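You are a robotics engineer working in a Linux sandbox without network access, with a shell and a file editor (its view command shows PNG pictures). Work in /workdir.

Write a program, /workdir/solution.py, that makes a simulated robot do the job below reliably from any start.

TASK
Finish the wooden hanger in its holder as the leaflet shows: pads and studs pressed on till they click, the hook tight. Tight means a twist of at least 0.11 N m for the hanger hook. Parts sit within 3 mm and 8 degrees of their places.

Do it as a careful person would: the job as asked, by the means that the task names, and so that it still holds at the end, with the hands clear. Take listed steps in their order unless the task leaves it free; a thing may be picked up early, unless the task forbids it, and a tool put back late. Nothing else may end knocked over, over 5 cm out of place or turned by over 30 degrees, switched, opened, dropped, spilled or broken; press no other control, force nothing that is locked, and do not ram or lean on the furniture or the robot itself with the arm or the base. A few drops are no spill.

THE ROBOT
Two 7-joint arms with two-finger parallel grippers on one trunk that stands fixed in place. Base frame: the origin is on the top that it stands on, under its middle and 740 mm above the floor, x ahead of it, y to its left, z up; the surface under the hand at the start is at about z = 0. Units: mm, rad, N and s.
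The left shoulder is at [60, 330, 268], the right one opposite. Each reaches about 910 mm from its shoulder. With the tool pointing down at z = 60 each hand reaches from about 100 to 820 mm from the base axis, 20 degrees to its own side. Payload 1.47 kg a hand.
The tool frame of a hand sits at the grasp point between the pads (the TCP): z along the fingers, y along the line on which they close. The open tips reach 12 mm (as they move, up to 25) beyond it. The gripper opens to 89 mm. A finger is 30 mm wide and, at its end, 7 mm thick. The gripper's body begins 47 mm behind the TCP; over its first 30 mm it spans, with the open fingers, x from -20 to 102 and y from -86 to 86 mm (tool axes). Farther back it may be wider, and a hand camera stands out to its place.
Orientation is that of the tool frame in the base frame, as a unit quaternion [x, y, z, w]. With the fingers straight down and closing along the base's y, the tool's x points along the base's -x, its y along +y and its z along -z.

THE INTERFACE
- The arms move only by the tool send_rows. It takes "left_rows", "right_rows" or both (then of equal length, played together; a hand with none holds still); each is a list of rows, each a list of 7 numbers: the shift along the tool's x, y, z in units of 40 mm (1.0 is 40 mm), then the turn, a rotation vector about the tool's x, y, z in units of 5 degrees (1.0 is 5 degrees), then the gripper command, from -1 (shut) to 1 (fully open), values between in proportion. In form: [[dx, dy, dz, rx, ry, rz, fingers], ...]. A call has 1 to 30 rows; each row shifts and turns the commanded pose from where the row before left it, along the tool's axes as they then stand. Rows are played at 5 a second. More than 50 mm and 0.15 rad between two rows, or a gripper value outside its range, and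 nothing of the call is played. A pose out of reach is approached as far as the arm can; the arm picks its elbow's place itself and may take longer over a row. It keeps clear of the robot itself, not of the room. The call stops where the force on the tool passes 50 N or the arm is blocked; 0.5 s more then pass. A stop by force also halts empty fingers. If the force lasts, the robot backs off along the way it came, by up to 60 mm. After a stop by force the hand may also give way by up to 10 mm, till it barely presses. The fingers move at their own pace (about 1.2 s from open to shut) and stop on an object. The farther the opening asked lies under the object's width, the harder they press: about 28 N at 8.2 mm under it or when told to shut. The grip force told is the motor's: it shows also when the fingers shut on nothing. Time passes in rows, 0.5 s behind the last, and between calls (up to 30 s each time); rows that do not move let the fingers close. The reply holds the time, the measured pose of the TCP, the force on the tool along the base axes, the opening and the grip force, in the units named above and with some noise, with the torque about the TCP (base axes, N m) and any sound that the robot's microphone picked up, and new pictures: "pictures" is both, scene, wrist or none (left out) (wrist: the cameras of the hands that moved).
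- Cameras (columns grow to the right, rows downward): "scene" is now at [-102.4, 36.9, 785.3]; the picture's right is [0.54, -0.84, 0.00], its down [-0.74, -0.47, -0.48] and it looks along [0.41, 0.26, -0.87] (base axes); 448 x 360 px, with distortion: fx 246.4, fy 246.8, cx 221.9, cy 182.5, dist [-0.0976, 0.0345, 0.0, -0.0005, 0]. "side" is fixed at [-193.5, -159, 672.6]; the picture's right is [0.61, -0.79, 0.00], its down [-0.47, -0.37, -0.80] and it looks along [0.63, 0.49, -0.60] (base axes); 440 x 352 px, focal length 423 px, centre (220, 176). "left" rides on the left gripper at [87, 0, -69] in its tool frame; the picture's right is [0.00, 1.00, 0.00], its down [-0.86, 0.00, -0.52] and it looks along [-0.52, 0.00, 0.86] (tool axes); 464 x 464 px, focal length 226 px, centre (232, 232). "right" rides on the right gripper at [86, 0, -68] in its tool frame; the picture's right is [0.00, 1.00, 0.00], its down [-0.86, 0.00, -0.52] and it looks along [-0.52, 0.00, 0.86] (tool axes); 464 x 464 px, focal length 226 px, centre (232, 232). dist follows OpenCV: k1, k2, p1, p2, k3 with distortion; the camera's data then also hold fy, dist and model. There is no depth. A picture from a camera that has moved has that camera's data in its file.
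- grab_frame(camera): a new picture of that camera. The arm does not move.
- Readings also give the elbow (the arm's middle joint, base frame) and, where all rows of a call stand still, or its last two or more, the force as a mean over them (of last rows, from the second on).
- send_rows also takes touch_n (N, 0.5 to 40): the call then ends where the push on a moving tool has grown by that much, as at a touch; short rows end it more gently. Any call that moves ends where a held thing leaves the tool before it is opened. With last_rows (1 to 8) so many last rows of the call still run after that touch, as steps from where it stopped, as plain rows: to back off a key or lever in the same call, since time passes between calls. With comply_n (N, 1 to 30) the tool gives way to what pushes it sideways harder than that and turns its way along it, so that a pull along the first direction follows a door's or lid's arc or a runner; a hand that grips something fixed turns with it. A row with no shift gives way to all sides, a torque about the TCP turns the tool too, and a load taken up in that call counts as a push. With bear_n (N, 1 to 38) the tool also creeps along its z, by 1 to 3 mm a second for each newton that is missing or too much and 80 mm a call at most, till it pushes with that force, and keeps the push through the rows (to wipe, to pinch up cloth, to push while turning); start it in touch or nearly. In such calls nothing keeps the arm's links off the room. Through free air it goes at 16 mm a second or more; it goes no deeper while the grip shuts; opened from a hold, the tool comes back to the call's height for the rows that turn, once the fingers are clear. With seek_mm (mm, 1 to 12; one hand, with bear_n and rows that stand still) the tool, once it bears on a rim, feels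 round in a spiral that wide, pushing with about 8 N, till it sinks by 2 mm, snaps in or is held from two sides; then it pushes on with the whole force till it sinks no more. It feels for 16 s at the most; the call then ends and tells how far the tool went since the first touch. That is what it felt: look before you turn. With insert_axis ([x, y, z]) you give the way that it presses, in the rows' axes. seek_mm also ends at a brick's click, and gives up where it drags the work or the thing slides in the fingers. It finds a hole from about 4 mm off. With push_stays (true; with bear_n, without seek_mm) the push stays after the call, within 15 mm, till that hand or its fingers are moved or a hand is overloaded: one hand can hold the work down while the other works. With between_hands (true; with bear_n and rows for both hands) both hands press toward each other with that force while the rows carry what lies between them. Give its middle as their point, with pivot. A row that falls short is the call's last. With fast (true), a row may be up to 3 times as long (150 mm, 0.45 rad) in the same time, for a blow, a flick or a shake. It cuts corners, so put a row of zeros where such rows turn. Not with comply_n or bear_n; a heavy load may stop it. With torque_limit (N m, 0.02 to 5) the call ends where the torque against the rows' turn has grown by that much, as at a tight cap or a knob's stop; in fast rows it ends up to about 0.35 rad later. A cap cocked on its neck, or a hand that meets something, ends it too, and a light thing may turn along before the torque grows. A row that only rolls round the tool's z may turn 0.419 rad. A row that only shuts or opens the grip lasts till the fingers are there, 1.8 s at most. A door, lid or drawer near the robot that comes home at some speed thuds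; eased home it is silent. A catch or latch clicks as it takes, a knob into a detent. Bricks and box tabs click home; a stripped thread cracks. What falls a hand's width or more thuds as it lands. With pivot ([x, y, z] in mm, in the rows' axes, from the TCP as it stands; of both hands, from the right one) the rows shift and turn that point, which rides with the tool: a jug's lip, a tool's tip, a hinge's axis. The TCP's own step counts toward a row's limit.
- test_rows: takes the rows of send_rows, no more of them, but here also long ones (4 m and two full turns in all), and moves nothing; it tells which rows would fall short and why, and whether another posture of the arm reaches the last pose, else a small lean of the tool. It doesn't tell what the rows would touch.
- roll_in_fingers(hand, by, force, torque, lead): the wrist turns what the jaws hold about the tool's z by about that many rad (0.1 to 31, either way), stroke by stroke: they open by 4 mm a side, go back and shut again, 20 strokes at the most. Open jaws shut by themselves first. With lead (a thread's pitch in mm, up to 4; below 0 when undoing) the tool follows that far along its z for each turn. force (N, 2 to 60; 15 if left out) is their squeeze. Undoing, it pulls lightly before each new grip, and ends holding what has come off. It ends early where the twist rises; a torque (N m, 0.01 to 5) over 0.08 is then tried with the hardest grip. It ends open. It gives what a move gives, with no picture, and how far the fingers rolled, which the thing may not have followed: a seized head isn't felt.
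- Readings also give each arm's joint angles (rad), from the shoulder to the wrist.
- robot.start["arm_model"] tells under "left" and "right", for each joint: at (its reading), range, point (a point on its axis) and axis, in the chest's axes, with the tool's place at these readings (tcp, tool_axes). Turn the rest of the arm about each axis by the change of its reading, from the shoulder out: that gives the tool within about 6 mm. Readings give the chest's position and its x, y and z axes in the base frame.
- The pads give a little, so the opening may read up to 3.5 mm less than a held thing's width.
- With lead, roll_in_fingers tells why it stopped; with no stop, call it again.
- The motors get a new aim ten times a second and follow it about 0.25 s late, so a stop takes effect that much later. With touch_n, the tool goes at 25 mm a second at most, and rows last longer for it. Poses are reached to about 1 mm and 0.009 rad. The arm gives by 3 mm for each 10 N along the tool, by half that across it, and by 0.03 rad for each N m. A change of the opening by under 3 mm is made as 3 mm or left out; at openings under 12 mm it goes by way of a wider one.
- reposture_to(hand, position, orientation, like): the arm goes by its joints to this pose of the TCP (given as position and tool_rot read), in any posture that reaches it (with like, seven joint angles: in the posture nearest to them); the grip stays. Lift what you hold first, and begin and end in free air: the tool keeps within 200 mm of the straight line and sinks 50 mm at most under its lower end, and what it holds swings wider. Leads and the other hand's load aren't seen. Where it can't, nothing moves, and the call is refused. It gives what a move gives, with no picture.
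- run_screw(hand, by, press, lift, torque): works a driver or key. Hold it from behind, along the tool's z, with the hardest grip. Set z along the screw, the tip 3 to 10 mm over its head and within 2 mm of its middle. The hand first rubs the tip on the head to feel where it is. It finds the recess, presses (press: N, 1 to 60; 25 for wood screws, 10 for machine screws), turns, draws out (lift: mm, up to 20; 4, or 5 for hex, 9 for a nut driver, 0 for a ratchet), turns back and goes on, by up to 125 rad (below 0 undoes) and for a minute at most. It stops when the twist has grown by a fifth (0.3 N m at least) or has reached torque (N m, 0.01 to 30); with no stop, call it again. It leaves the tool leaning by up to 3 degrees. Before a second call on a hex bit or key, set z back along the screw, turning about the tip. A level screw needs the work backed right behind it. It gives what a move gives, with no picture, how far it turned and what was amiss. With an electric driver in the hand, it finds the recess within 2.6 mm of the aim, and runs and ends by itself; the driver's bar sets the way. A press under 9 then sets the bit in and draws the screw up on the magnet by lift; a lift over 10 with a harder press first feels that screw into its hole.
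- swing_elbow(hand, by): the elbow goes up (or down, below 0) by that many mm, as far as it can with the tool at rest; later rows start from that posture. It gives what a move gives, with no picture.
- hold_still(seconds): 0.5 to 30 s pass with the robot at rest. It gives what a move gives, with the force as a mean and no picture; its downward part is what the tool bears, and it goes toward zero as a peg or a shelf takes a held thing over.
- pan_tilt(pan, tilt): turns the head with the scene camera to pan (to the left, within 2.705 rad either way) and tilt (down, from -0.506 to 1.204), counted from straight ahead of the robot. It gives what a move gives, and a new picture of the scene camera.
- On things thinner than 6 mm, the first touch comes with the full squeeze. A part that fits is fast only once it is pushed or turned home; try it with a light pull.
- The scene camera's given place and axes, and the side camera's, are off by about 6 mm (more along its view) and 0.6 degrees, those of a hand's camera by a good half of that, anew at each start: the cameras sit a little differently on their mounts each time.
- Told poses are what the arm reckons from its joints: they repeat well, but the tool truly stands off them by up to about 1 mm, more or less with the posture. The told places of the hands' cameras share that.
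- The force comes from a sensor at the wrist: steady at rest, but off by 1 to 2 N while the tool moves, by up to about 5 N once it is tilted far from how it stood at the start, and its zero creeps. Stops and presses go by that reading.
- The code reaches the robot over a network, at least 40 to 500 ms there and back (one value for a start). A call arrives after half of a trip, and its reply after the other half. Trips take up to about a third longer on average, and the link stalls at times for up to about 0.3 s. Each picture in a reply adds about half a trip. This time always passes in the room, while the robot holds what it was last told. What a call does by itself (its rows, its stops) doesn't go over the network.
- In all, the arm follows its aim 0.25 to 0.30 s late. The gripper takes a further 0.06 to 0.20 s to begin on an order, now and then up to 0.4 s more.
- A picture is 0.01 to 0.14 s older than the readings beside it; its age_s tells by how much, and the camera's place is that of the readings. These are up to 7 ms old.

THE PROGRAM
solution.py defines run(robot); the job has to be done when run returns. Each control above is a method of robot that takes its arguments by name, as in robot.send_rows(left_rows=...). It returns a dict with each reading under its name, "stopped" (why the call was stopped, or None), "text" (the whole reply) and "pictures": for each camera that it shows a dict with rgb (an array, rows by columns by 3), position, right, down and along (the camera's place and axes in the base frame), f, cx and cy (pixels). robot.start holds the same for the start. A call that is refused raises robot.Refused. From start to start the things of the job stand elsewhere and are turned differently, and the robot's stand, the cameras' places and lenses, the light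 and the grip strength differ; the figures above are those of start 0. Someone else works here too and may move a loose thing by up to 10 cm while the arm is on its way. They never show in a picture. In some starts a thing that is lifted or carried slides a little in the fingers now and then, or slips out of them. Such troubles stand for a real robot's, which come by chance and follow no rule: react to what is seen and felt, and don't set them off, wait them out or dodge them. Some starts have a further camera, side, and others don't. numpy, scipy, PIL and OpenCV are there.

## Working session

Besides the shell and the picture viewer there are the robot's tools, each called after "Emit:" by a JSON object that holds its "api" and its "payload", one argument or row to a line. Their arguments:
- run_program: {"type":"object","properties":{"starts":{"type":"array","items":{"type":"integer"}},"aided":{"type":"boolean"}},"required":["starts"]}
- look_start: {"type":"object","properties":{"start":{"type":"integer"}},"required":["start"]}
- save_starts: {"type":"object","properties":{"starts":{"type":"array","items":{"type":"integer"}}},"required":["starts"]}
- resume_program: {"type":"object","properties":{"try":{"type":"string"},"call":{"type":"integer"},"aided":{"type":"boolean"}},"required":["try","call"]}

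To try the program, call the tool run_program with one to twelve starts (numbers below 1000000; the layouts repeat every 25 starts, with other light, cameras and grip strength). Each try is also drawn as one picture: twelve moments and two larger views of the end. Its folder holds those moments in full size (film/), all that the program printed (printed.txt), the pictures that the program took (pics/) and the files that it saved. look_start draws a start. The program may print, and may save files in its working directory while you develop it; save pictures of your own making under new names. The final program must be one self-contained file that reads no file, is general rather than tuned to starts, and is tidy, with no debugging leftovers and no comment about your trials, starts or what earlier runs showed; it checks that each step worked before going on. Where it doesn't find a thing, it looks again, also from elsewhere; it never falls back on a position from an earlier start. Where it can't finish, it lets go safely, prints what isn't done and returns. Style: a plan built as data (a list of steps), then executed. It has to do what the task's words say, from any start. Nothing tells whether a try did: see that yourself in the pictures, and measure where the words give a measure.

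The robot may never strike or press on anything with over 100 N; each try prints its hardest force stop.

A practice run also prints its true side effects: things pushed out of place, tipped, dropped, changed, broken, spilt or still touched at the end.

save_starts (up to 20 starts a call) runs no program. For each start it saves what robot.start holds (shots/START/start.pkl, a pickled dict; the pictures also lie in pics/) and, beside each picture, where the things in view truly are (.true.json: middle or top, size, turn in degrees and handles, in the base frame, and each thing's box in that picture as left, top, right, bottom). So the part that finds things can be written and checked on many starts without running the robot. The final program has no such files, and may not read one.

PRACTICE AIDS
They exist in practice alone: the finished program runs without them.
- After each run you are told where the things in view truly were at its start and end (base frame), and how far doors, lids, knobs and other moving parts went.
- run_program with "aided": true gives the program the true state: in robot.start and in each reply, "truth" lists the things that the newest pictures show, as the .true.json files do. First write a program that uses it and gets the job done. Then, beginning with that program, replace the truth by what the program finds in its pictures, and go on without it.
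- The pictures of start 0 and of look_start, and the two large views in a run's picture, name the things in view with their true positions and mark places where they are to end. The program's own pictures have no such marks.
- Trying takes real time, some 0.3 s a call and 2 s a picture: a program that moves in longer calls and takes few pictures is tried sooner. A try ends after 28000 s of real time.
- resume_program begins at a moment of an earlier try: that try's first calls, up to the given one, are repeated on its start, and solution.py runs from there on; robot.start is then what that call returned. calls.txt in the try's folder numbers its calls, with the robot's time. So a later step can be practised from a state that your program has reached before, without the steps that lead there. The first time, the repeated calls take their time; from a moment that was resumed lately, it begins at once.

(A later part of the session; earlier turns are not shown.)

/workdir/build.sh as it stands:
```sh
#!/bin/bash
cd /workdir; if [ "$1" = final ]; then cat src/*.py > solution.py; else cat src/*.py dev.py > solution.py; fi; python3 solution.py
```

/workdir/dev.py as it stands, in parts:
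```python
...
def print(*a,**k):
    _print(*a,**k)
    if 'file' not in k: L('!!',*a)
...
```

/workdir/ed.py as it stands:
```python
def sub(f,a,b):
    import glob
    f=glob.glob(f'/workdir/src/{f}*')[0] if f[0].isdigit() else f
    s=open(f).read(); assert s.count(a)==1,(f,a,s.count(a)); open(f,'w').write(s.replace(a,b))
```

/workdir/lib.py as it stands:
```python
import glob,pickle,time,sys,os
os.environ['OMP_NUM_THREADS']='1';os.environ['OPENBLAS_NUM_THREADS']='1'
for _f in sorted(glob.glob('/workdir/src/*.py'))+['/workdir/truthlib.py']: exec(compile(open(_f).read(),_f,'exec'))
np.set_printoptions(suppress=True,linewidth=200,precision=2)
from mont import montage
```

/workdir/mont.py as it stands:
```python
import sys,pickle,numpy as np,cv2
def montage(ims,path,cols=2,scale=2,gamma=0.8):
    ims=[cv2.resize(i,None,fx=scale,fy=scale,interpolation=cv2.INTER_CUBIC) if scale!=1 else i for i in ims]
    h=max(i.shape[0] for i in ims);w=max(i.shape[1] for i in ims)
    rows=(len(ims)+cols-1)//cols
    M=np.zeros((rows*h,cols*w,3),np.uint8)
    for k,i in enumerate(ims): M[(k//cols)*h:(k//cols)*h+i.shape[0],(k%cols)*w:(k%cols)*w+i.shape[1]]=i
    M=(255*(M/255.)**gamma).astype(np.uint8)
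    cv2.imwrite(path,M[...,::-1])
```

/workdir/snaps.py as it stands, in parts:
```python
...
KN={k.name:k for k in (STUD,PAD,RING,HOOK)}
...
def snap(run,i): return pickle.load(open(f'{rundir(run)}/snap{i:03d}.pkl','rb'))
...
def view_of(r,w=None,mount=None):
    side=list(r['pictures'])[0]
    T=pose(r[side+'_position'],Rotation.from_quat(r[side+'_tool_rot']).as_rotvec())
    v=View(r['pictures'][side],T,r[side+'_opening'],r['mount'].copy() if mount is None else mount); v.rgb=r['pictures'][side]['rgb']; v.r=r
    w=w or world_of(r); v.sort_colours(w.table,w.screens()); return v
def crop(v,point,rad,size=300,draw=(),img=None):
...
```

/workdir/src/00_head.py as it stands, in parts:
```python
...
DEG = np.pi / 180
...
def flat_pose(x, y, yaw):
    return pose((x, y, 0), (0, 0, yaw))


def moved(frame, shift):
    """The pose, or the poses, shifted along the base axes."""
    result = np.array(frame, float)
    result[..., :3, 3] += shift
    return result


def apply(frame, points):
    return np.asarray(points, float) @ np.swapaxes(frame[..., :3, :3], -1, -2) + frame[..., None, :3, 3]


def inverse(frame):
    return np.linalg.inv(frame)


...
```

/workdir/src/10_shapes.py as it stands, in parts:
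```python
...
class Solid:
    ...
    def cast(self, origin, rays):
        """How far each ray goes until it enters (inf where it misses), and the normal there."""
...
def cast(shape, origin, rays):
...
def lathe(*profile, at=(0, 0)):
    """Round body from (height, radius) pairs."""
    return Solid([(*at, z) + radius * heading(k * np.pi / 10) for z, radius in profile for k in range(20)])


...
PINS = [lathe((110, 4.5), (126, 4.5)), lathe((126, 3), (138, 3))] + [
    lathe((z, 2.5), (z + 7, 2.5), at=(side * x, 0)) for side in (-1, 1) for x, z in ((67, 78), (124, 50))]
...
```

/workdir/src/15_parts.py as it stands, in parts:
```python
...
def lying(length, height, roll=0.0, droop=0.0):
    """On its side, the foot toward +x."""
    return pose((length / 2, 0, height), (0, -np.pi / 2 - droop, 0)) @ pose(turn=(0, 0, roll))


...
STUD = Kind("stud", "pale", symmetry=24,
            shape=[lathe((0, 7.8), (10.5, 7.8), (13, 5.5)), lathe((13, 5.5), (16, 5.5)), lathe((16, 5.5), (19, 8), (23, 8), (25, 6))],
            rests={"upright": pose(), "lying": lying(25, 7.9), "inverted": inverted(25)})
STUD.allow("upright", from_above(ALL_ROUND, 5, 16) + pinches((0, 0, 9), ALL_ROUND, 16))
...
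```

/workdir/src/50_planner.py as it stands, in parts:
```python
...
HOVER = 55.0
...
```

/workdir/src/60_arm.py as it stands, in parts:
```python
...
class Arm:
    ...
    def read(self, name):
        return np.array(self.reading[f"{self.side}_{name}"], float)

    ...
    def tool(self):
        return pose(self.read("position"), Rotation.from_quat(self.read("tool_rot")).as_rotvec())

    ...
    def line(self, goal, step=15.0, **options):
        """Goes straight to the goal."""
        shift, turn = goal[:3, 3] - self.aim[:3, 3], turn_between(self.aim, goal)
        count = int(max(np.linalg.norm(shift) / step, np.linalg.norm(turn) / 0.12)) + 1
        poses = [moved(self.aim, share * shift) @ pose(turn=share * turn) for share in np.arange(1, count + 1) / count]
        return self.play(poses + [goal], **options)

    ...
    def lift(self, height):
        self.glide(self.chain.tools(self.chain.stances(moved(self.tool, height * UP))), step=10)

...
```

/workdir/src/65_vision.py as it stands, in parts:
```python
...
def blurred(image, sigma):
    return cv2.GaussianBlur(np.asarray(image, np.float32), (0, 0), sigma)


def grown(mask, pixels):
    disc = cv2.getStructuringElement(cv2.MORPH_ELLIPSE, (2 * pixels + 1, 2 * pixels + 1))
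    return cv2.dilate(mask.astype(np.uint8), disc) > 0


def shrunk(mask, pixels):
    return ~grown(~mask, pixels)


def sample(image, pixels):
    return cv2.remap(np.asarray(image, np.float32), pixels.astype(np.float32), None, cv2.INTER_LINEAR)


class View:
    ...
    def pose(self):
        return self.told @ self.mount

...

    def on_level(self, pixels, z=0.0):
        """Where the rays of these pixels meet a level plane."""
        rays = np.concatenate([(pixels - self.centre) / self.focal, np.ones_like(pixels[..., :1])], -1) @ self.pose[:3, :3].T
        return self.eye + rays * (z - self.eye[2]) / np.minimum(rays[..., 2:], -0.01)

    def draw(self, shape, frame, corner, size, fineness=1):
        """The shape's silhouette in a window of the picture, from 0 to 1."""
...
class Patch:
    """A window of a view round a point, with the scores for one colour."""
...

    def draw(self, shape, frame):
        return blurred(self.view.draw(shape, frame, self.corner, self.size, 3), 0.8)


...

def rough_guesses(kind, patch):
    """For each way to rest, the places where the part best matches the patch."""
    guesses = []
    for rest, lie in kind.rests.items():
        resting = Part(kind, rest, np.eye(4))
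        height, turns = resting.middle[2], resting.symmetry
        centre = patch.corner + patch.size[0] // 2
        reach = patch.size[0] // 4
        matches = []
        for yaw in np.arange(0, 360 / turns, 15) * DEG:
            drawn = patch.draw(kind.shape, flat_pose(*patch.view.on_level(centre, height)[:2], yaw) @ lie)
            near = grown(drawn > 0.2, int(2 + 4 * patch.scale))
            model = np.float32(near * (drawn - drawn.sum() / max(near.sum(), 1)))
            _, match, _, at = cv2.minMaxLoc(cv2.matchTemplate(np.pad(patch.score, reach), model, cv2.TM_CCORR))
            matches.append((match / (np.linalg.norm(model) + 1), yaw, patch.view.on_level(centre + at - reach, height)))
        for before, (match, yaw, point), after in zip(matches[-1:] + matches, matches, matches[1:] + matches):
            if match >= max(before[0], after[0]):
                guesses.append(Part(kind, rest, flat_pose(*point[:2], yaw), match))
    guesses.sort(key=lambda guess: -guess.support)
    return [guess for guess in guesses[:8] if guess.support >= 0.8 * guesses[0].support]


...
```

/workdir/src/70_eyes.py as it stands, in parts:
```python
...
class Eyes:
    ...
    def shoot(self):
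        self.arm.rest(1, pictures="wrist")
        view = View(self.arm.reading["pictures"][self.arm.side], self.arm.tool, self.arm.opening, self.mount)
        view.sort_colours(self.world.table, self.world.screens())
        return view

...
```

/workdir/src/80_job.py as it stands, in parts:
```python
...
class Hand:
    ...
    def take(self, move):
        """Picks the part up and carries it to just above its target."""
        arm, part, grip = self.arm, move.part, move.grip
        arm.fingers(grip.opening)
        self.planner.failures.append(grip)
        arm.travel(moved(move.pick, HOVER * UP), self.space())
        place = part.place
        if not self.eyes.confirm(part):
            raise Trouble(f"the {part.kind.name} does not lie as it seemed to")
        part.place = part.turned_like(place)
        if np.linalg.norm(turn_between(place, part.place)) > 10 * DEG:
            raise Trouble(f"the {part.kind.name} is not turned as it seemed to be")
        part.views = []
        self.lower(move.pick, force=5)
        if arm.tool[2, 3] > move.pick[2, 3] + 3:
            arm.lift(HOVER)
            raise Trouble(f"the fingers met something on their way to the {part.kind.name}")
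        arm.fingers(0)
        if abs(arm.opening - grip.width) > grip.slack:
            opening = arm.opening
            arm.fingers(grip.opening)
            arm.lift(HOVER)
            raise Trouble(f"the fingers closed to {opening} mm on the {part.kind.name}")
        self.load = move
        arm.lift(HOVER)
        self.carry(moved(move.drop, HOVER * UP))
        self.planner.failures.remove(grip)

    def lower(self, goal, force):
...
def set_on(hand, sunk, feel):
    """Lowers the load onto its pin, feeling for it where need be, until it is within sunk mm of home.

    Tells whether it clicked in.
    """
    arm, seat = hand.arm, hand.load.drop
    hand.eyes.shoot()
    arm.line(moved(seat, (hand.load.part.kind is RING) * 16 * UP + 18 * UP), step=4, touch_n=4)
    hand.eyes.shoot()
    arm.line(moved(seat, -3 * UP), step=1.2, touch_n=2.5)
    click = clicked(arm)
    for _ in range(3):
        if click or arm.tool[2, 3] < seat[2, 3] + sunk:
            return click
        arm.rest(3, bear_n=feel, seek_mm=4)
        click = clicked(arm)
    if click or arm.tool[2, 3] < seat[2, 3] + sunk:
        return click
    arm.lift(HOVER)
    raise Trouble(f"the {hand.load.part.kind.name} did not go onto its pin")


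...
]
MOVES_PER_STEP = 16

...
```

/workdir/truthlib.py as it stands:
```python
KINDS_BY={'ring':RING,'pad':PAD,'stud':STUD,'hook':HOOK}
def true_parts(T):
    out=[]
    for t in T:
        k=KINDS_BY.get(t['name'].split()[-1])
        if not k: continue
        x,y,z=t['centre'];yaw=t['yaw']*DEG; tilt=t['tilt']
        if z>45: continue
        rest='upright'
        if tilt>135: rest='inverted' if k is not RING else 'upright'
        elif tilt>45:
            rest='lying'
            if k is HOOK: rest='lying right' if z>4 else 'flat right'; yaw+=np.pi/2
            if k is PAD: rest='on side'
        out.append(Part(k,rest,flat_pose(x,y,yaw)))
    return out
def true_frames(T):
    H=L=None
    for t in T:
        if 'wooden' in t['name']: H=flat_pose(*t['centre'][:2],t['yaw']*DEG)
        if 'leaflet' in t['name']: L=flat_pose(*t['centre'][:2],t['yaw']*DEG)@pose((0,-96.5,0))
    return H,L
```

```bash
cd /workdir && cat > e.py <<'EOF'
from ed import sub
sub('15','''[lathe((0, 7.8), (10.5, 7.8), (13, 5.5)), lathe((13, 5.5), (16, 5.5)), lathe((16, 5.5), (19, 8), (23, 8), (25, 6))]''',
 '''[lathe((0, 7.5), (9, 7.5), (13, 5.2)), lathe((13, 5.2), (16, 5.2)), lathe((16, 5.2), (19, 8), (23, 8), (25, 6))]''')
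sub('15','lying(25, 7.9)','lying(25, 7.5, droop=-1.5 * DEG)')
s=open('src/65_vision.py').read()
a=s.index('    def draw(self, shape, frame):\n        return blurred'); b=s.index('def rough_guesses')
s=s[:a]+'''    def draw(self, shape, frame, shift=0):
        """The silhouette as a colour shows it: blurred, and bleeding a little into the background."""
        return np.minimum(1, BLEED * blurred(self.view.draw(shape, frame, self.corner - shift, self.size, 3), BLUR))

    def shading(self, shape, frame, shift):
        """How well the light and shade inside the silhouette go with the ways that the shape faces, from 0 to 1."""
        inside = (self.view.draw(shape, frame, self.corner - shift, self.size, 3) > 0.99) & self.valid
        core = shrunk(inside, 1)
        if core.sum() < 30:
            return 0.0
        pixels = self.corner + np.argwhere(inside)[:, ::-1]
        camera = inverse(frame) @ self.view.pose
        facing = np.zeros((*inside.shape, 3))
        facing[inside] = cast(shape, camera[:3, 3], self.view.rays(pixels - shift) @ camera[:3, :3].T)[1]
        basis = np.c_[blurred(facing, 1)[core], blurred(inside, 1)[core], np.ones(core.sum())]
        light = sample(self.view.tones[..., 2], pixels[None])[0, core[inside]]
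        misfit = light - basis @ np.linalg.lstsq(basis, light, rcond=None)[0]
        return 1 - (misfit.var() + 4e-4) / (light.var() + 4e-4)


BLEED, BLUR = 1.2, 1.1


def fit_silhouette(shape, posed, patches, nudges, rounds=6):
    """Finds the change for which posed(change) lays the shape's silhouette on the patches' scores.

    Each view may be off a little by itself. Returns the change with the support: the correlation of
    silhouette and scores, less where the shape is faint, mostly hidden or shaded unlike itself.
    """
    count, shifts = len(nudges), np.zeros((len(patches), 2))
    change, unknowns = np.zeros(count), count + shifts.size
    stiffness = np.r_[[0.3] * count, np.repeat([1 / np.sqrt(patch.scale) for patch in patches], 2)]
    for turn in range(rounds + 1):
        slopes, errors = [np.diag(stiffness)], [-stiffness * np.r_[np.zeros(count), shifts.ravel()]]
        matches, weights = np.zeros((2, len(patches)))
        for k, (patch, shift) in enumerate(zip(patches, shifts)):
            drawn = patch.draw(shape, posed(change), shift)
            near = grown(drawn > 0.2, int(2 + 3 * patch.scale)) & patch.valid
            if drawn[near].sum() < 0.3 * drawn.sum() + 3:
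                continue
            model, score = drawn[near] - drawn[near].mean(), patch.score[near] - patch.score[near].mean()
            gain = max(model @ score / (model @ model + 1e-6), 0)
            matches[k] = gain * np.linalg.norm(model) / (np.linalg.norm(score) + 1e-6) * min(1, gain / 0.3)
            weights[k] = (drawn[near].sum() / drawn.sum()) ** 2 * np.sqrt(patch.scale)
            slope = np.zeros((unknowns, near.sum()))
            slope[:count] = [(patch.draw(shape, posed(change + nudge), shift)
                              - patch.draw(shape, posed(change - nudge), shift))[near] / 2 for nudge in np.diag(nudges)]
            slope[count + 2 * k:][:2] = -np.array(np.gradient(drawn))[::-1, near]
            slopes.append(gain * (slope.T - slope.mean(1)))
            errors.append(score - gain * model)
        weights /= weights.sum() + 0.05 * len(patches)
        step = np.clip(np.linalg.lstsq(np.vstack(slopes), np.concatenate(errors), rcond=None)[0], -4, 4)
        if turn == rounds or np.abs(step).max() < 0.1 or matches @ weights < min(0.1 + 0.1 * turn, 0.3):
            break
        change += step[:count] * nudges
        shifts += step[count:].reshape(-1, 2)
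    shadings = np.array([patch.shading(shape, posed(change), shift) if match else 0
                         for patch, shift, match in zip(patches, shifts, matches)])
    DBG[:] = matches @ weights, shadings @ weights
    return change, (matches * (0.9 + 0.1 * shadings)) @ weights
DBG = [0, 0]


'''+s[b:]
open('src/65_vision.py','w').write(s)
sub('65','''    def on_level(self, pixels, z=0.0):
        """Where the rays of these pixels meet a level plane."""
        rays = np.concatenate([(pixels - self.centre) / self.focal, np.ones_like(pixels[..., :1])], -1) @ self.pose[:3, :3].T
''','''    def rays(self, pixels):
        return np.concatenate([(pixels - self.centre) / self.focal, np.ones_like(pixels[..., :1])], -1)

    def on_level(self, pixels, z=0.0):
        """Where the rays of these pixels meet a level plane."""
        rays = self.rays(pixels) @ self.pose[:3, :3].T
''')
EOF
python3 e.py; grep see runs/014_start0/log.txt | cut -c1-110 | sed -n 14,40p; cat > t.py <<'EOF'
from snaps import *
import lib
G=[((17,18),'upright',0),((27,28),'upright',0),((36,37),'upright',0),((45,46),'upright',0),((54,55),'upright',0),((14,15),'lying',17),((24,25),'lying',-135),((11,12),'lying',-5),((20,21),'lying',194)]
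D=[]
for ids,rest,yaw in G:
    V=[view_of(snap(14,i)) for i in ids]
    tr=min([t for v in V for t in v.r['truth'] if 'stud' in t['name']],key=lambda t:np.linalg.norm(np.array(t['centre'])-((330,-40,0) if ids[0]>12 else (294,221,0))))
    c=np.array(tr['centre']); D.append(([Patch(v,v.bare,'pale',c,21) for v in V],c,rest,yaw))
for lib.BLEED,lib.BLUR in ((1,.8),(1.2,1.1),(1.4,1.1),(1.5,1.4),(1.8,1.3)):
    out=[]
    for P,c,rest,yaw in D:
        o=[]
        for r,y in ((rest,yaw),('inverted',0) if rest=='upright' else (rest,yaw+180)):
            ch,s=fit_silhouette(STUD.shape,lambda ch:flat_pose(*c[:2],y*DEG)@flat_pose(*ch)@STUD.rests[r],P,(.7,.7,1/21)); o.append(list(DBG))
        out.append([o[0][0],o[0][0]-o[1][0],o[0][1],o[0][1]-o[1][1]])
    print(lib.BLEED,lib.BLUR); print((np.array(out).T*100).round(1))
EOF
python3 t.py
```

```text
 see [27, 28] True stud inverted [308.6 -50.2  -0.6] 0.88 ([309.0, -52.0, 13.0], 67.0, 0)
 see [27, 28, 29] True stud inverted [308.2 -50.2   5. ] 0.89 ([309.0, -52.0, 13.0], 67.0, 0)
 see [30, 31] True stud lying [275.1 -83.4 178.7] 0.9 ([276.0, -85.0, 8.0], 87.0, 87)
 see [30, 31, 32] True stud lying [276.4 -83.6 178.1] 0.89 ([276.0, -85.0, 8.0], 87.0, 87)
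 see [33, 34] True stud lying [ 275.2  -84.1 -134.6] 0.9 ([275.0, -86.0, 8.0], 133.0, 87)
 see [33, 34, 35] True stud lying [ 275.3  -84.2 -134.6] 0.91 ([275.0, -86.0, 8.0], 133.0, 87)
 see [36, 37] True stud inverted [311.8 -49.9   2.4] 0.88 ([312.0, -51.0, 13.0], 112.0, 0)
 see [36, 37, 38] True stud inverted [311.4 -49.9   6.4] 0.89 ([312.0, -51.0, 13.0], 112.0, 0)
 see [39, 40] True stud lying [ 309.7  -49.5 -158.1] 0.85 ([311.0, -52.0, 8.0], 106.0, 87)
 see [39, 40, 41] True stud lying [ 311.3  -49.9 -161.8] 0.86 ([311.0, -52.0, 8.0], 106.0, 87)
 see [42, 43] True stud lying [ 275.6  -84.9 -135.4] 0.9 ([275.0, -87.0, 8.0], 135.0, 87)
 see [42, 43, 44] True stud lying [ 275.5  -85.1 -135.4] 0.91 ([275.0, -87.0, 8.0], 135.0, 87)
 see [45, 46] True stud inverted [310.  -49.6   6. ] 0.87 ([310.0, -51.0, 13.0], 155.0, 0)
 see [45, 46, 47] True stud inverted [309.4 -49.7   1.7] 0.89 ([310.0, -51.0, 13.0], 155.0, 0)
 see [48, 49] True stud lying [ 311.1  -49.6 -157.9] 0.85 ([312.0, -52.0, 8.0], 111.0, 87)
 see [48, 49, 50] True stud lying [ 312.5  -50.  -161.9] 0.86 ([312.0, -52.0, 8.0], 111.0, 87)
 see [51, 52] True stud lying [345.  -48.3   0.3] 0.93 ([346.0, -49.0, 8.0], -83.0, 87)
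 see [51, 52, 53] True stud lying [345.  -48.1  -0.4] 0.93 ([346.0, -49.0, 8.0], -83.0, 87)
 see [54, 55] True stud inverted [308.6 -49.2   4.2] 0.87 ([309.0, -50.0, 13.0], -4.0, 0)
 see [54, 55, 56] True stud inverted [308.3 -49.   -5.2] 0.89 ([309.0, -50.0, 13.0], -4.0, 0)
1 0.8
[[87.4 89.3 89.8 89.  87.9 93.  90.5 89.4 84.4]
 [ 0.8  0.6  0.8  1.   1.   2.9  2.6  3.2  1.8]
 [75.1 78.  78.1 75.8 80.  75.9 85.8 81.2 84.5]
 [ 5.1 10.8 10.5 12.7  4.3 22.6 10.1 32.9  9.2]]
1.2 1.1
[[87.3 89.8 90.1 89.4 87.9 93.6 91.5 90.5 84.5]
 [ 0.7  0.7  0.7  0.9  0.9  3.   2.5  2.8  1.9]
 [75.3 78.2 78.5 75.7 80.4 76.  85.2 81.5 85.8]
 [ 5.7 11.1 11.7 11.5  4.6 22.8  9.5 33.9  9.7]]
1.4 1.1
[[86.7 89.4 89.8 89.  87.6 93.4 91.6 90.7 83.9]
 [ 0.8  0.6  0.8  0.9  0.9  3.1  2.6  2.8  1.8]
 [75.3 78.5 78.4 75.2 81.1 76.1 85.5 81.4 86.3]
 [ 6.4 11.6 10.5 11.8  5.1 22.9 10.  33.1 10.3]]
1.5 1.4
[[86.6 89.6 89.9 89.1 87.6 93.6 92.1 91.1 84. ]
 [ 0.7  0.6  0.6  0.8  0.8  3.   2.4  2.5  1.6]
 [75.  78.  78.4 74.8 81.2 76.4 84.8 81.3 86.6]
 [ 5.7 11.5 11.5 10.8  6.1 23.4  9.7 33.  10.4]]
1.8 1.3
[[85.7 89.  89.1 88.3 86.7 92.9 91.9 90.9 83.2]
 [ 0.7  0.7  0.6  0.8  0.8  3.3  2.6  2.5  1.9]
 [75.  77.8 78.3 75.4 81.1 76.5 84.8 81.2 86.7]
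 [ 4.4 11.1 11.3 11.1  5.4 22.6 10.2 32.7  9.6]]
```

```bash
cd /workdir && cat > e.py <<'EOF'
from ed import sub
sub('65','''        """The silhouette as a colour shows it: blurred, and bleeding a little into the background."""
        return np.minimum(1, BLEED * blurred(self.view.draw(shape, frame, self.corner - shift, self.size, 3), BLUR))
''','''        return blurred(self.view.draw(shape, frame, self.corner - shift, self.size, 3), 1)
''')
sub('65','''BLEED, BLUR = 1.2, 1.1


''','')
sub('65','''    DBG[:] = matches @ weights, shadings @ weights
''','')
sub('65','''DBG = [0, 0]
''','')
sub('80','''        self.load = move
        arm.lift(HOVER)
''','''        self.load = move
        self.eyes.shoot()
        arm.lift(HOVER)
''')
sub('80','''        self.planner.failures.remove(grip)
''','''        self.eyes.shoot()
        self.planner.failures.remove(grip)
''')
sub('80','''    hand.eyes.shoot()
    arm.line(moved(seat, (hand''','''    arm.line(moved(seat, (hand''')
sub('80','MOVES_PER_STEP = 16','MOVES_PER_STEP = 7')
EOF
python3 e.py; ./build.sh
```

```text
(no output)
```

Emit:
{"api": "run_program", "payload": {
  "starts": [0,2,3],
  "aided": true
}}

```text
start 0: the program ran to its end; ended at 505 s after 254 calls; force stops 0; side effects: none; picture: runs/015_start0/film.png
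truly, at the start (base frame, mm): size ring middle [333.0, 132.0, 8.0], turned -180.0 degrees; shoulder pad middle [246.0, 373.0, 15.0], turned -76.0 degrees; strap stud middle [205.0, 100.0, 8.0], turned 107.0 degrees; shoulder pad middle [333.0, 385.0, 15.0], turned -147.0 degrees; strap stud middle [294.0, 221.0, 8.0], turned -5.0 degrees; hanger hook middle [382.0, 224.0, 7.0], turned 137.0 degrees; small wooden hanger middle [448.0, 189.0, 75.0], turned -104.0 degrees; hanger leaflet middle [611.0, 125.0, 133.0], turned -111.0 degrees
truly, at the end (base frame, mm): size ring middle [333.0, 132.0, 8.0], turned -180.0 degrees; shoulder pad middle [246.0, 373.0, 15.0], turned -76.0 degrees; strap stud middle [277.0, -88.0, 13.0], turned 24.0 degrees; shoulder pad middle [333.0, 385.0, 15.0], turned -147.0 degrees; strap stud middle [465.0, 255.0, 91.0], turned 159.0 degrees; hanger hook middle [382.0, 224.0, 7.0], turned 137.0 degrees; small blue t-shirt middle [330.0, -326.0, 24.0], its own corners (two of the hem, then the upper outer ends) [[319.0, -301.0, 2.0], [289.0, -247.0, 3.0], [311.0, -244.0, 4.0], [374.0, -383.0, 1.0]], the middle of its top edge [366.0, -212.0, 2.0], 26% lying open; folded orange t-shirt middle [221.0, -651.0, 30.0], turned -103.0 degrees; folded white t-shirt middle [226.0, -659.0, 10.0], turned -105.0 degrees
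press on the left stud: the stud did not click; its top was felt -0.3 mm above home
press on the left stud: the stud is not where it was
press on the left stud: the stud did not go onto its pin
Stopped: could not press on the left stud
Not done: press on the left stud; press on the right stud; press on the left pad; press on the right pad; slip the size ring over the post; screw the hook tight

start 2: the program ran to its end; ended at 514 s after 242 calls; force stops 0; side effects: none; picture: runs/015_start2/film.png
truly, at the start (base frame, mm): size ring middle [248.0, 516.0, 8.0], turned 63.0 degrees; shoulder pad middle [329.0, 240.0, 15.0], turned -118.0 degrees; strap stud middle [318.0, 51.0, 8.0], turned 163.0 degrees; shoulder pad middle [274.0, 334.0, 15.0], turned -175.0 degrees; strap stud middle [381.0, 356.0, 8.0], turned -8.0 degrees; hanger hook middle [238.0, 245.0, 7.0], turned -122.0 degrees; small wooden hanger middle [438.0, 290.0, 75.0], turned -104.0 degrees; hanger leaflet middle [599.0, 153.0, 133.0], turned -106.0 degrees; small blue t-shirt middle [322.0, -226.0, 24.0], its own corners (two of the hem, then the upper outer ends) [[311.0, -200.0, 2.0], [281.0, -147.0, 3.0], [303.0, -143.0, 4.0], [366.0, -282.0, 1.0]], the middle of its top edge [358.0, -111.0, 2.0], 26% lying open
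truly, at the end (base frame, mm): size ring middle [248.0, 516.0, 8.0], turned 63.0 degrees; shoulder pad middle [329.0, 240.0, 15.0], turned -118.0 degrees; strap stud middle [382.0, 20.0, 13.0], turned 26.0 degrees; shoulder pad middle [274.0, 334.0, 15.0], turned -175.0 degrees; strap stud middle [453.0, 355.0, 91.0], turned 93.0 degrees; hanger hook middle [238.0, 245.0, 7.0], turned -122.0 degrees; folded orange t-shirt middle [214.0, -552.0, 30.0], turned -103.0 degrees; folded white t-shirt middle [220.0, -559.0, 10.0], turned -105.0 degrees; small blue t-shirt middle [322.0, -226.0, 24.0], its own corners (two of the hem, then the upper outer ends) [[311.0, -200.0, 2.0], [281.0, -147.0, 3.0], [303.0, -143.0, 4.0], [366.0, -282.0, 1.0]], the middle of its top edge [358.0, -111.0, 2.0], 26% lying open
press on the left stud: the stud did not click; its top was felt 0.2 mm above home
press on the left stud: the stud is not where it was
press on the left stud: the part slipped out of the fingers
press on the left stud: the stud did not go onto its pin
Stopped: could not press on the left stud
Not done: press on the left stud; press on the right stud; press on the left pad; press on the right pad; slip the size ring over the post; screw the hook tight

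start 3: the program ran to its end; ended at 537 s after 259 calls; force stops 0; side effects: none; picture: runs/015_start3/film.png
truly, at the start (base frame, mm): size ring middle [373.0, 156.0, 8.0], turned 67.0 degrees; shoulder pad middle [348.0, 317.0, 15.0], turned -119.0 degrees; strap stud middle [279.0, 244.0, 8.0], turned 35.0 degrees; shoulder pad middle [189.0, 236.0, 15.0], turned 9.0 degrees; strap stud middle [280.0, 303.0, 8.0], turned -91.0 degrees; hanger hook middle [442.0, 372.0, 41.0], turned 112.0 degrees; small wooden hanger middle [466.0, 259.0, 75.0], turned -102.0 degrees; hanger leaflet middle [663.0, 170.0, 133.0], turned -105.0 degrees; small blue t-shirt middle [370.0, -261.0, 24.0], its own corners (two of the hem, then the upper outer ends) [[358.0, -236.0, 2.0], [326.0, -184.0, 3.0], [348.0, -180.0, 4.0], [416.0, -316.0, 1.0]], the middle of its top edge [401.0, -146.0, 2.0], 26% lying open
truly, at the end (base frame, mm): size ring middle [373.0, 156.0, 8.0], turned 67.0 degrees; shoulder pad middle [348.0, 317.0, 15.0], turned -119.0 degrees; strap stud middle [480.0, 324.0, 91.0], turned -108.0 degrees; shoulder pad middle [189.0, 236.0, 15.0], turned 9.0 degrees; strap stud middle [415.0, 56.0, 8.0], turned -20.0 degrees; hanger hook middle [462.0, 413.0, 12.0], turned 125.0 degrees; folded orange t-shirt middle [275.0, -591.0, 30.0], turned -100.0 degrees; small blue t-shirt middle [370.0, -261.0, 24.0], its own corners (two of the hem, then the upper outer ends) [[358.0, -236.0, 2.0], [326.0, -184.0, 3.0], [348.0, -180.0, 4.0], [416.0, -316.0, 1.0]], the middle of its top edge [401.0, -146.0, 2.0], 26% lying open; folded white t-shirt middle [280.0, -598.0, 10.0], turned -103.0 degrees
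press on the left stud: the stud does not lie as it seemed to
press on the left stud: the stud is not where it was
press on the left stud: the fingers closed to 0.0 mm on the stud
press on the right stud: found no place to look from
press on the right stud: found no place to look from
press on the right stud: found no place to look from
press on the right stud: found no place to look from
press on the right stud: found no place to look from
press on the right stud: found no place to look from
Stopped: could not press on the right stud
Not done: press on the right stud; press on the left pad; press on the right pad; slip the size ring over the post; screw the hook tight
```

```bash
cd /workdir; for s in 0 2 3; do echo == $s; sed 's/stopped in row \([0-9]*\) (left hand): the force on the tool change.*/T\1/' runs/015_start$s/log.txt | cut -c1-230; done
```

```text
== 0
parts [0, 1, 2, 3, 4, 5, 6] pad upright [332. 387.  33.] 0.89; pad inverted [244. 376. 117.] 0.76; size ring upright [332. 133.  -3.] 0.83; hook lying right [ 381.  226. -134.] 0.73; stud lying [204. 101. 104.] 0.88; stud lying [2
hanger [ 447.7  190.6 -104. ] [([448.0, 189.0, 75.0], -104.0)] mount [-1.2  0.2 -1.2] [0.65, -0.12, -0.58]
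 see [11, 12] True stud lying [294.1 222.3  -5.9] 0.89 ([294.0, 221.0, 8.0], -5.0, 89)
t=107.4 left SHIFT stud r258b-25z26y19p-0 w 16 34 -> r471b-47z26y62p-0 [380. -15.  15.]
 see [11, 12, 13] True stud lying [293.3 222.4  -6.1] 0.89 ([294.0, 221.0, 8.0], -5.0, 89)
  held 14 [293.3 222.5  27.4] 15.7 ([294.0, 222.0, 8.0], 64.0, 88)
  held 15 [379.3 -14.4  82.1] 15.7 ([380.0, -15.0, 63.0], 83.0, 88)
    {'touch_n': 2.5} [-0.1 -0.4  0.8] F [-0.3 -0.4  0.1] o 15.7  T8
 see [16, 17] True stud lying [378.8 -12.3  15.4] 0.92 ([380.0, -13.0, 8.0], 98.0, 87)
t=152.9 left TURN stud r459b-49z27y65p-60 w 16 38 -> r433b-52z32y67p29 [310. -15.  15.]
 see [16, 17, 18] True stud lying [378.6 -12.1  15.3] 0.91 ([380.0, -13.0, 8.0], 98.0, 87)
  held 19 [360.9 -16.7  25.9] 15.7 ([380.0, -12.0, 8.0], 99.0, 87)
  held 20 [327.6 -10.4  86.3] 15.7 ([310.0, -15.0, 66.0], 41.0, 1)
    {'touch_n': 2.5} [-0.3 -1.   0.2] F [-0.2  0.1  0.1] o 15.7  T7
 see [21, 22] True stud upright [307.8 -13.2   0. ] 0.86 ([310.0, -15.0, 13.0], 41.0, 0)
t=198.3 left FIT stud r423b-54z30y9p-0 w 16 36 -> r411b-10z108y86p-0 [463.9 255.6 121. ]
 see [21, 22, 23] True stud upright [308.2 -12.9  -0.3] 0.88 ([310.0, -15.0, 13.0], 41.0, 0)
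  held 24 [308.6 -13.1  30.1] 15.7 ([310.0, -15.0, 13.0], 41.0, 0)
  held 25 [464.5 255.7 162.7] 15.7 ([465.0, 257.0, 145.0], 162.0, 0)
  held 26 [464.2 255.9 125.6] 15.7 ([465.0, 257.0, 108.0], 162.0, 0)
    {'touch_n': 2.5} [-0.3  0.7  9.2] F [0.  0.1 0. ] o 15.7  T11
    {'bear_n': 8, 'seek_mm': 4} [ 2.5 -1.   1.3] F [ 0.2 -0.2  0.9] o 15.7  stopped in row 3 (left hand): it sank and bears again, or is 
    {'touch_n': 3} [1.1 0.1 5.1] F [ 0.  -0.1  0.1] o 0.0  T6
    {'bear_n': 20} [ 3.2 -0.8 -1.2] F [-3.1 -0.4 20.4] o 0.0   
    {'bear_n': 30} [ 0.2 -0.1 -0.1] F [-7.8  1.  29.2] o 0.0   
    {'bear_n': 38} [ 0.3 -0.1 -0.1] F [-12.1   1.7  37.6] o 0.0   
    {} [ -3.7   1.1 -19.8] F [-0.2  0.1 -0.4] o 0.0 snap  
!! press on the left stud: the stud did not click; its top was felt -0.3 mm above home
 see [27, 28] False stud upright [463.9 255.6 121. ] 0.88 ([465.0, 254.0, 91.0], 164.0, 0)
 see [28] True stud lying [ 342.9  254.8 -114.5] 0.62 ([465.0, 254.0, 91.0], 164.0, 0)
 see [29, 30] False stud lying [ 342.9  254.8 -114.5] 0.62 ([465.0, 254.0, 91.0], 164.0, 0)
 see [30] False stud lying [ 342.9  254.8 -114.5] 0.62 ([465.0, 254.0, 91.0], 164.0, 0)
 see [31] True stud lying [505.7 247.2 -96. ] 0.72 ([465.0, 254.0, 91.0], 164.0, 0)
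 see [32, 33] False stud lying [505.7 247.2 -96. ] 0.72 ([465.0, 254.0, 91.0], 164.0, 0)
!! press on the left stud: the stud is not where it was
 see [34, 35] True stud lying [204.1 101.  105.4] 0.9 ([205.0, 100.0, 8.0], 107.0, 89)
t=300.5 left SHIFT stud r271b-58z26y-17p-0 w 16 34 -> r455b-57z26y-78p0 [310. -50.  45.]
 see [34, 35, 36] True stud lying [204.4 101.6 105.3] 0.9 ([205.0, 100.0, 8.0], 107.0, 89)
  held 37 [204.8 101.6  26.6] 16.0 ([205.0, 101.0, 8.0], 101.0, 88)
  held 38 [310.6 -49.4  81.9] 16.0 ([310.0, -51.0, 63.0], 58.0, 88)
    {'touch_n': 2.5} [-0.5  0.9  0. ] F [-0.3  0.3  0.2] o 16.0  T8
 see [39, 40] True stud lying [312.3 -50.8  47.4] 0.88 ([312.0, -53.0, 8.0], -36.0, 87)
t=343.6 left TURN stud r462b-59z27y106p-60 w 16 38 -> r462b-60z32y105p29 [275. -85.  45.]
 see [39, 40, 41] True stud lying [311.9 -51.6  46.9] 0.89 ([312.0, -53.0, 8.0], -36.0, 87)
  held 42 [299.2 -65.   26.6] 15.7 ([312.0, -52.0, 8.0], -39.0, 87)
  held 43 [289.1 -72.2  87.2] 15.7 ([276.0, -86.0, 68.0], 26.0, 4)
    {'touch_n': 2.5} [-0.2  0.8 -0.3] F [-0.4  0.5  0.4] o 15.7  T8
 see [44, 45] True stud upright [276.  -85.5   3.9] 0.91 ([277.0, -86.0, 13.0], 26.0, 0)
t=387.9 left FIT stud r468b-63z30y51p-0 w 16 36 -> r411b-10z108y86p-0 [463.9 255.6  91. ]
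 see [44, 45, 46] True stud upright [275.7 -85.2   3.7] 0.92 ([277.0, -86.0, 13.0], 26.0, 0)
  held 47 [276.3 -84.8  30.3] 15.7 ([277.0, -86.0, 13.0], 26.0, 0)
  held 48 [464.  256.  163.8] 15.7 ([465.0, 257.0, 146.0], 113.0, 0)
    {'touch_n': 4} [ 0.   0.3 25.4] F [0.  0.5 0. ] o 15.7  T10
  held 49 [464.1 255.5 133.4] 15.7 ([465.0, 256.0, 116.0], 113.0, 0)
    {'touch_n': 2.5} [ 0.1  0.5 25.4] F [-0.2  0.3  0.1] o 15.7  T2
    {'bear_n': 8, 'seek_mm': 4} [ 0.3  1.  25.3] F [0.6 0.5 8.1] o 15.7   
    {'bear_n': 8, 'seek_mm': 4} [ 0.6  1.1 25.2] F [0.9 0.1 7.9] o 15.7   
    {'bear_n': 8, 'seek_mm': 4} [ 0.7  1.5 25.3] F [ 0.2 -2.   8.1] o 15.7   
!! press on the left stud: the stud did not go onto its pin
!! Stopped: could not press on the left stud
    {'touch_n': 2.5} [ 0.8  0.8 -0.1] F [0.2 0.2 0.1] o 15.7  T8
!! Not done: press on the left stud; press on the right stud; press on the left pad; press on the right pad; slip the size ring over the post; screw the hook tight
cpu 35
== 2
parts [0, 1, 2, 3, 4, 5, 6] pad upright [274. 335.   5.] 0.90; pad upright [329. 240.  63.] 0.88; size ring upright [248. 516.  -2.] 0.77; hook lying right [238. 245. -32.] 0.76; stud lying [318.  50. 164.] 0.87; stud lying [382. 
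hanger [ 437.6  290.3 -103.8] [([438.0, 290.0, 75.0], -104.0)] mount [-1.8 -1.5  4.5] [0.17, -0.18, -0.18]
 see [11, 12] True stud lying [381.2 355.1  -8.4] 0.91 ([381.0, 356.0, 8.0], -8.0, 89)
t=124.6 left SHIFT stud r322b4z26y-13p-0 w 16 34 -> r471b-47z26y62p-0 [380. -15.  15.]
 see [11, 12, 13] True stud lying [380.5 355.4  -8.8] 0.9 ([381.0, 356.0, 8.0], -8.0, 89)
  held 14 [380.8 355.5  26.7] 16.0 ([381.0, 356.0, 8.0], -7.0, 89)
  held 15 [380.  -15.   80.5] 16.0 ([381.0, -15.0, 62.0], 8.0, 89)
    {'touch_n': 2.5} [0.1 0.8 0.3] F [0.1 0.4 0.2] o 16.0  T7
 see [16, 17] True stud lying [380.8 -17.7  15.8] 0.92 ([382.0, -17.0, 8.0], -66.0, 87)
t=173.0 left TURN stud r465b-49z27y65p-60 w 16 38 -> r461b-54z32y69p29 [310. -50.  15.]
 see [16, 17, 18] True stud lying [380.5 -17.5  15.5] 0.92 ([382.0, -17.0, 8.0], -66.0, 87)
  held 19 [362.5 -21.9  26.6] 15.6 ([382.0, -17.0, 8.0], -68.0, 87)
  held 20 [327.7 -44.7  86.7] 15.6 ([310.0, -50.0, 66.0], -5.0, 2)
    {'touch_n': 2.5} [-0.2 -0.3  0.7] F [-1.  -0.2  0.7] o 15.6  T7
 see [21, 22] True stud upright [308.2 -49.3   2. ] 0.87 ([310.0, -50.0, 13.0], -5.0, 0)
t=217.9 left FIT stud r453b-57z30y14p-0 w 16 36 -> r394b4z108y73p-0 [453.6 355.4 121.2]
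 see [21, 22, 23] True stud upright [308.3 -49.    0.8] 0.88 ([310.0, -50.0, 13.0], -5.0, 0)
  held 24 [307.9 -48.6  30. ] 15.6 ([310.0, -50.0, 13.0], -5.0, 0)
  held 25 [454.1 355.9 162.9] 15.6 ([454.0, 358.0, 146.0], 110.0, 0)
  held 26 [453.9 355.1 126.3] 15.6 ([454.0, 357.0, 110.0], 110.0, 0)
    {'touch_n': 2.5} [0.5 0.1 8. ] F [-0.1  0.1  0.6] o 15.6  T10
    {'bear_n': 8, 'seek_mm': 4} [1.3 0.9 0.6] F [-0.3 -0.2  0.5] o 15.6  stopped in row 3 (left hand): it sank and bears again, or is 
    {'touch_n': 3} [0.3 0.  5.2] F [ 0.1 -0.2  0.7] o 0.0  T5
    {'bear_n': 20} [ 2.9 -0.6 -0.8] F [-3.7 -0.7 19.5] o 0.0   
    {'bear_n': 30} [ 0.2 -0.1 -0.1] F [-8.2 -1.3 28.9] o 0.0   
    {'bear_n': 38} [ 0.3 -0.1 -0.1] F [-11.5  -3.2  36.7] o 0.0   
    {} [ -3.1   0.3 -18.7] F [ 0.2  0.  -0.2] o 0.0 snap  
!! press on the left stud: the stud did not click; its top was felt 0.2 mm above home
 see [27, 28] False stud upright [453.6 355.4 121.2] 0.88 ([454.0, 356.0, 91.0], 108.0, 0)
 see [28] False stud upright [453.6 355.4 121.2] 0.88 ([454.0, 356.0, 91.0], 108.0, 0)
 see [29] True stud lying [ 395.1  388.8 -115.9] 0.77 ([454.0, 356.0, 91.0], 108.0, 0)
 see [30, 31] False stud lying [ 395.1  388.8 -115.9] 0.77 ([454.0, 356.0, 91.0], 108.0, 0)
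 see [31] False stud lying [ 395.1  388.8 -115.9] 0.77 ([454.0, 356.0, 91.0], 108.0, 0)
 see [32] False stud lying [ 395.1  388.8 -115.9] 0.77 ([454.0, 356.0, 91.0], 108.0, 0)
!! press on the left stud: the stud is not where it was
 see [33, 34] True stud lying [316.7  50.2 163.7] 0.9 ([318.0, 51.0, 8.0], 163.0, 89)
t=320.2 left SHIFT stud r380b-48z26y31p-0 w 16 34 -> r448b-50z26y-85p0 [345. -15.  45.]
 see [33, 34, 35] True stud lying [316.6  50.6 163.4] 0.9 ([318.0, 51.0, 8.0], 163.0, 89)
  held 36 [317.   50.8  27. ] 16.0 ([318.0, 51.0, 8.0], 163.0, 89)
    {} [-0.2 -0.  55.2] F [0.1 0.1 0. ] o 0.0  stopped in row 20 (left hand): the held thing left the tool; 
!! press on the left stud: the part slipped out of the fingers
 see [37, 38] True stud lying [ 371.6    9.6 -131.9] 0.8 ([372.0, 8.0, 8.0], -34.0, 87)
t=354.4 left TURN stud r446b-43z27y-89p-60 w 16 38 -> r446b-47z32y-88p29 [ 380.   20. -135.]
 see [37, 38, 39] True stud lying [ 371.9    9.1 -131.4] 0.84 ([372.0, 8.0, 8.0], -34.0, 87)
  held 40 [384.5  22.8  26.6] 15.6 ([372.0, 8.0, 8.0], -34.0, 87)
  held 41 [366.7   6.6  87. ] 15.6 ([380.0, 20.0, 67.0], 24.0, 2)
    {'touch_n': 2.5} [ 0.8 -0.   0.2] F [ 0.4 -0.8  0.1] o 15.6  T8
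 see [42, 43] True stud upright [379.8  21.   -0.9] 0.8 ([380.0, 20.0, 13.0], 25.0, 0)
t=398.2 left FIT stud r445b-44z30y-32p-0 w 16 36 -> r394b4z108y73p-0 [453.6 355.4 151.2]
 see [42, 43, 44] True stud upright [379.7  21.2   0.5] 0.83 ([380.0, 20.0, 13.0], 25.0, 0)
  held 45 [379.6  20.6  30.2] 15.6 ([380.0, 20.0, 13.0], 24.0, 0)
  held 46 [453.4 355.3 163.4] 14.8 ([456.0, 358.0, 138.0], 175.0, 14)
    {'touch_n': 4} [ 0.   0.4 34. ] F [0.3 0.2 0.9] o 14.8  T8
  held 47 [454.  355.3 142. ] 14.8 ([457.0, 358.0, 117.0], 175.0, 14)
    {'touch_n': 2.5} [-0.5  0.3 33.9] F [-0.1  0.1  0.7] o 14.8  T3
    {'bear_n': 8, 'seek_mm': 4} [-0.8  2.7 32.4] F [-3.2  0.6  7.4] o 14.8   
    {'bear_n': 8, 'seek_mm': 4} [-0.2  2.6 31.4] F [-0.3 -3.2  8.2] o 15.6   
    {'bear_n': 8, 'seek_mm': 4} [-0.3  4.3 29.3] F [-2.1  2.9  9. ] o 15.6   
!! press on the left stud: the stud did not go onto its pin
!! Stopped: could not press on the left stud
    {'touch_n': 2.5} [-0.3 -0.1  4.2] F [0.5 0.2 0.2] o 15.6  T5
!! Not done: press on the left stud; press on the right stud; press on the left pad; press on the right pad; slip the size ring over the post; screw the hook tight
cpu 48
== 3
parts [0, 1, 2, 3, 4, 5, 6] pad upright [189. 236.   8.] 0.91; pad upright [349. 316.  61.] 0.90; size ring upright [374. 155.  -2.] 0.82; hook upright [280. 302. 138.] 0.57; stud lying [279. 244.  35.] 0.87; stud upright [440. 37
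hanger [ 466.5  258.7 -101.7] [([466.0, 259.0, 75.0], -102.0)] mount [-1.7 -1.2 -2.5] [-0.06, -0.07, -0.12]
 see [11, 12] True stud upright [443.1 371.7  -4.8] 0.63 ([280.0, 303.0, 8.0], -91.0, 89)
t=122.8 left SHIFT stud r376b6z26y-11p-0 w 16 34 -> r362b17z26y-2p-0 [415. 440.  15.]
 see [11, 12, 13] True stud lying [440.3 372.2  76.5] 0.62 ([280.0, 303.0, 8.0], -91.0, 89)
!! press on the left stud: the stud does not lie as it seemed to
 see [13, 14] False stud lying [440.3 372.2  76.5] 0.62 ([280.0, 303.0, 8.0], -91.0, 89)
 see [14] False stud lying [440.3 372.2  76.5] 0.62 ([280.0, 303.0, 8.0], -91.0, 89)
 see [15] False stud lying [440.3 372.2  76.5] 0.62 ([280.0, 303.0, 8.0], -91.0, 89)
!! press on the left stud: the stud is not where it was
 see [16, 17] True stud lying [278.8 242.9  34.9] 0.92 ([279.0, 244.0, 8.0], 35.0, 89)
t=150.7 left SHIFT stud r236b-22z26y57p-0 w 16 34 -> r449b-38z26y98p-0 [415.  55.  60.]
 see [16, 17, 18] True stud lying [278.4 242.8  34.7] 0.87 ([279.0, 244.0, 8.0], 35.0, 89)
!! press on the left stud: the fingers closed to 0.0 mm on the stud
 see [19, 20] False stud lying [278.4 242.8  34.7] 0.87 ([280.0, 303.0, 8.0], -91.0, 89)
 see [20] True stud lying [258.4 160.1  38.5] 0.85 ([261.0, 160.0, 8.0], 137.0, 87)
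 see [21, 22] True stud lying [260.6 161.7  39.5] 0.89 ([261.0, 160.0, 8.0], 137.0, 87)
t=191.2 left SHIFT stud r262b-40z26y-101p-0 w 16 34 -> r449b-38z26y-82p0 [415.  55.  60.]
 see [21, 22, 23] True stud lying [261.  161.2  40.2] 0.91 ([261.0, 160.0, 8.0], 137.0, 87)
  held 24 [260.8 161.2  27.4] 16.0 ([261.0, 161.0, 8.0], 138.0, 87)
  held 25 [415.   55.1  81.1] 16.0 ([415.0, 55.0, 62.0], 158.0, 86)
    {'touch_n': 2.5} [-0.7  0.5  0.1] F [-0.1  0.   0.6] o 16.0  T7
 see [26, 27] True stud lying [415.1  56.1  59.6] 0.91 ([415.0, 55.0, 8.0], 157.0, 87)
t=241.2 left TURN stud r451b-40z27y100p-60 w 16 38 -> r468b-39z32y99p29 [415.  20.  60.]
 see [26, 27, 28] True stud lying [415.1  55.5  59.6] 0.91 ([415.0, 55.0, 8.0], 157.0, 87)
  held 29 [406.1  39.4  27. ] 16.0 ([416.0, 55.0, 8.0], 158.0, 87)
  held 30 [424.7  36.3  87.3] 16.0 ([416.0, 20.0, 68.0], -140.0, 1)
    {'touch_n': 2.5} [-0.7  0.3 -0.6] F [0.2 0.1 1. ] o 16.0  T8
 see [31, 32] True stud upright [414.6  19.9   0.2] 0.9 ([416.0, 21.0, 13.0], -140.0, 0)
t=291.7 left FIT stud r471b-41z30y86p-0 w 16 36 -> r420b-1z108y79p-0 [480.1 324.3  33.3]
 see [31, 32, 33] True stud upright [414.4  19.8   0.1] 0.9 ([416.0, 21.0, 13.0], -140.0, 0)
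  held 34 [414.5  19.8  30.3] 15.6 ([416.0, 21.0, 13.0], -140.0, 0)
  held 35 [479.3 324.6 162.8] 15.6 ([480.0, 326.0, 145.0], -107.0, 0)
  held 36 [479.5 324.4 125.9] 15.6 ([480.0, 326.0, 108.0], -107.0, 0)
    {'touch_n': 2.5} [-0.2  0.2  8.9] F [ 0.  -0.2  0.7] o 15.6  T11
    {'bear_n': 8, 'seek_mm': 4} [0.4 0.1 1.7] F [ 0.  -0.2  1.1] o 15.6  stopped in row 3 (left hand): it sank and bears again, or is 
    {'touch_n': 3} [ 0.8 -0.4  5.4] F [-0.1 -0.1  1. ] o 0.0  T6
    {'bear_n': 20} [ 1.2 -0.2 -1.6] F [-8.4  0.3 21.7] o 0.0 snap  
parts [37, 38, 39, 40, 41, 42, 43] pad upright [189. 236.   9.] 0.90; pad inverted [348. 317.  61.] 0.83; size ring upright [373. 156.   1.] 0.82; hook lying right [ 466.  414. -147.] 0.54; stud lying [280. 303. -90.] 0.87;
 see [44, 45] True stud lying [277.7 302.1 -91.7] 0.81 ([280.0, 303.0, 8.0], -91.0, 89)
t=433.1 left SHIFT stud r220b-8z31y96p-30 w 16 34 -> r449b-38z31y-82p-30 [415.  55.  60.]
 see [44, 45, 46] True stud lying [278.5 302.2 -91.5] 0.85 ([280.0, 303.0, 8.0], -91.0, 89)
  held 47 [277.5 300.9  29.6] 15.6 ([278.0, 303.0, 8.0], -170.0, 89)
  held 48 [415.8  56.4  85.5] 15.6 ([415.0, 55.0, 64.0], -21.0, 89)
!! press on the right stud: found no place to look from
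!! press on the right stud: found no place to look from
!! press on the right stud: found no place to look from
!! press on the right stud: found no place to look from
!! press on the right stud: found no place to look from
!! press on the right stud: found no place to look from
!! Stopped: could not press on the right stud
!! Not done: press on the right stud; press on the left pad; press on the right pad; slip the size ring over the post; screw the hook tight
cpu 66
```

```bash
cd /workdir && cat > t.py <<'EOF'
from snaps import *
I=[]
for run,i in [('015_start2',i) for i in (24,25,26,40,45,46,47,41)]+[('015_start0',i) for i in (24,25,26,15)]:
    r=snap(run,i); v=view_of(r); n,rest,g,drop=r['load']; k=KN[n]
    F=v.tool@inverse(g)@k.rests[rest]
    I.append(crop(v,apply(F,[(0,0,5)])[0],45,380,[(k.shape,F),(PINS,r['hanger'])]))
montage(I,'v/a.png',4,1,.7)
EOF
python3 t.py
```

```text
(no output)
```

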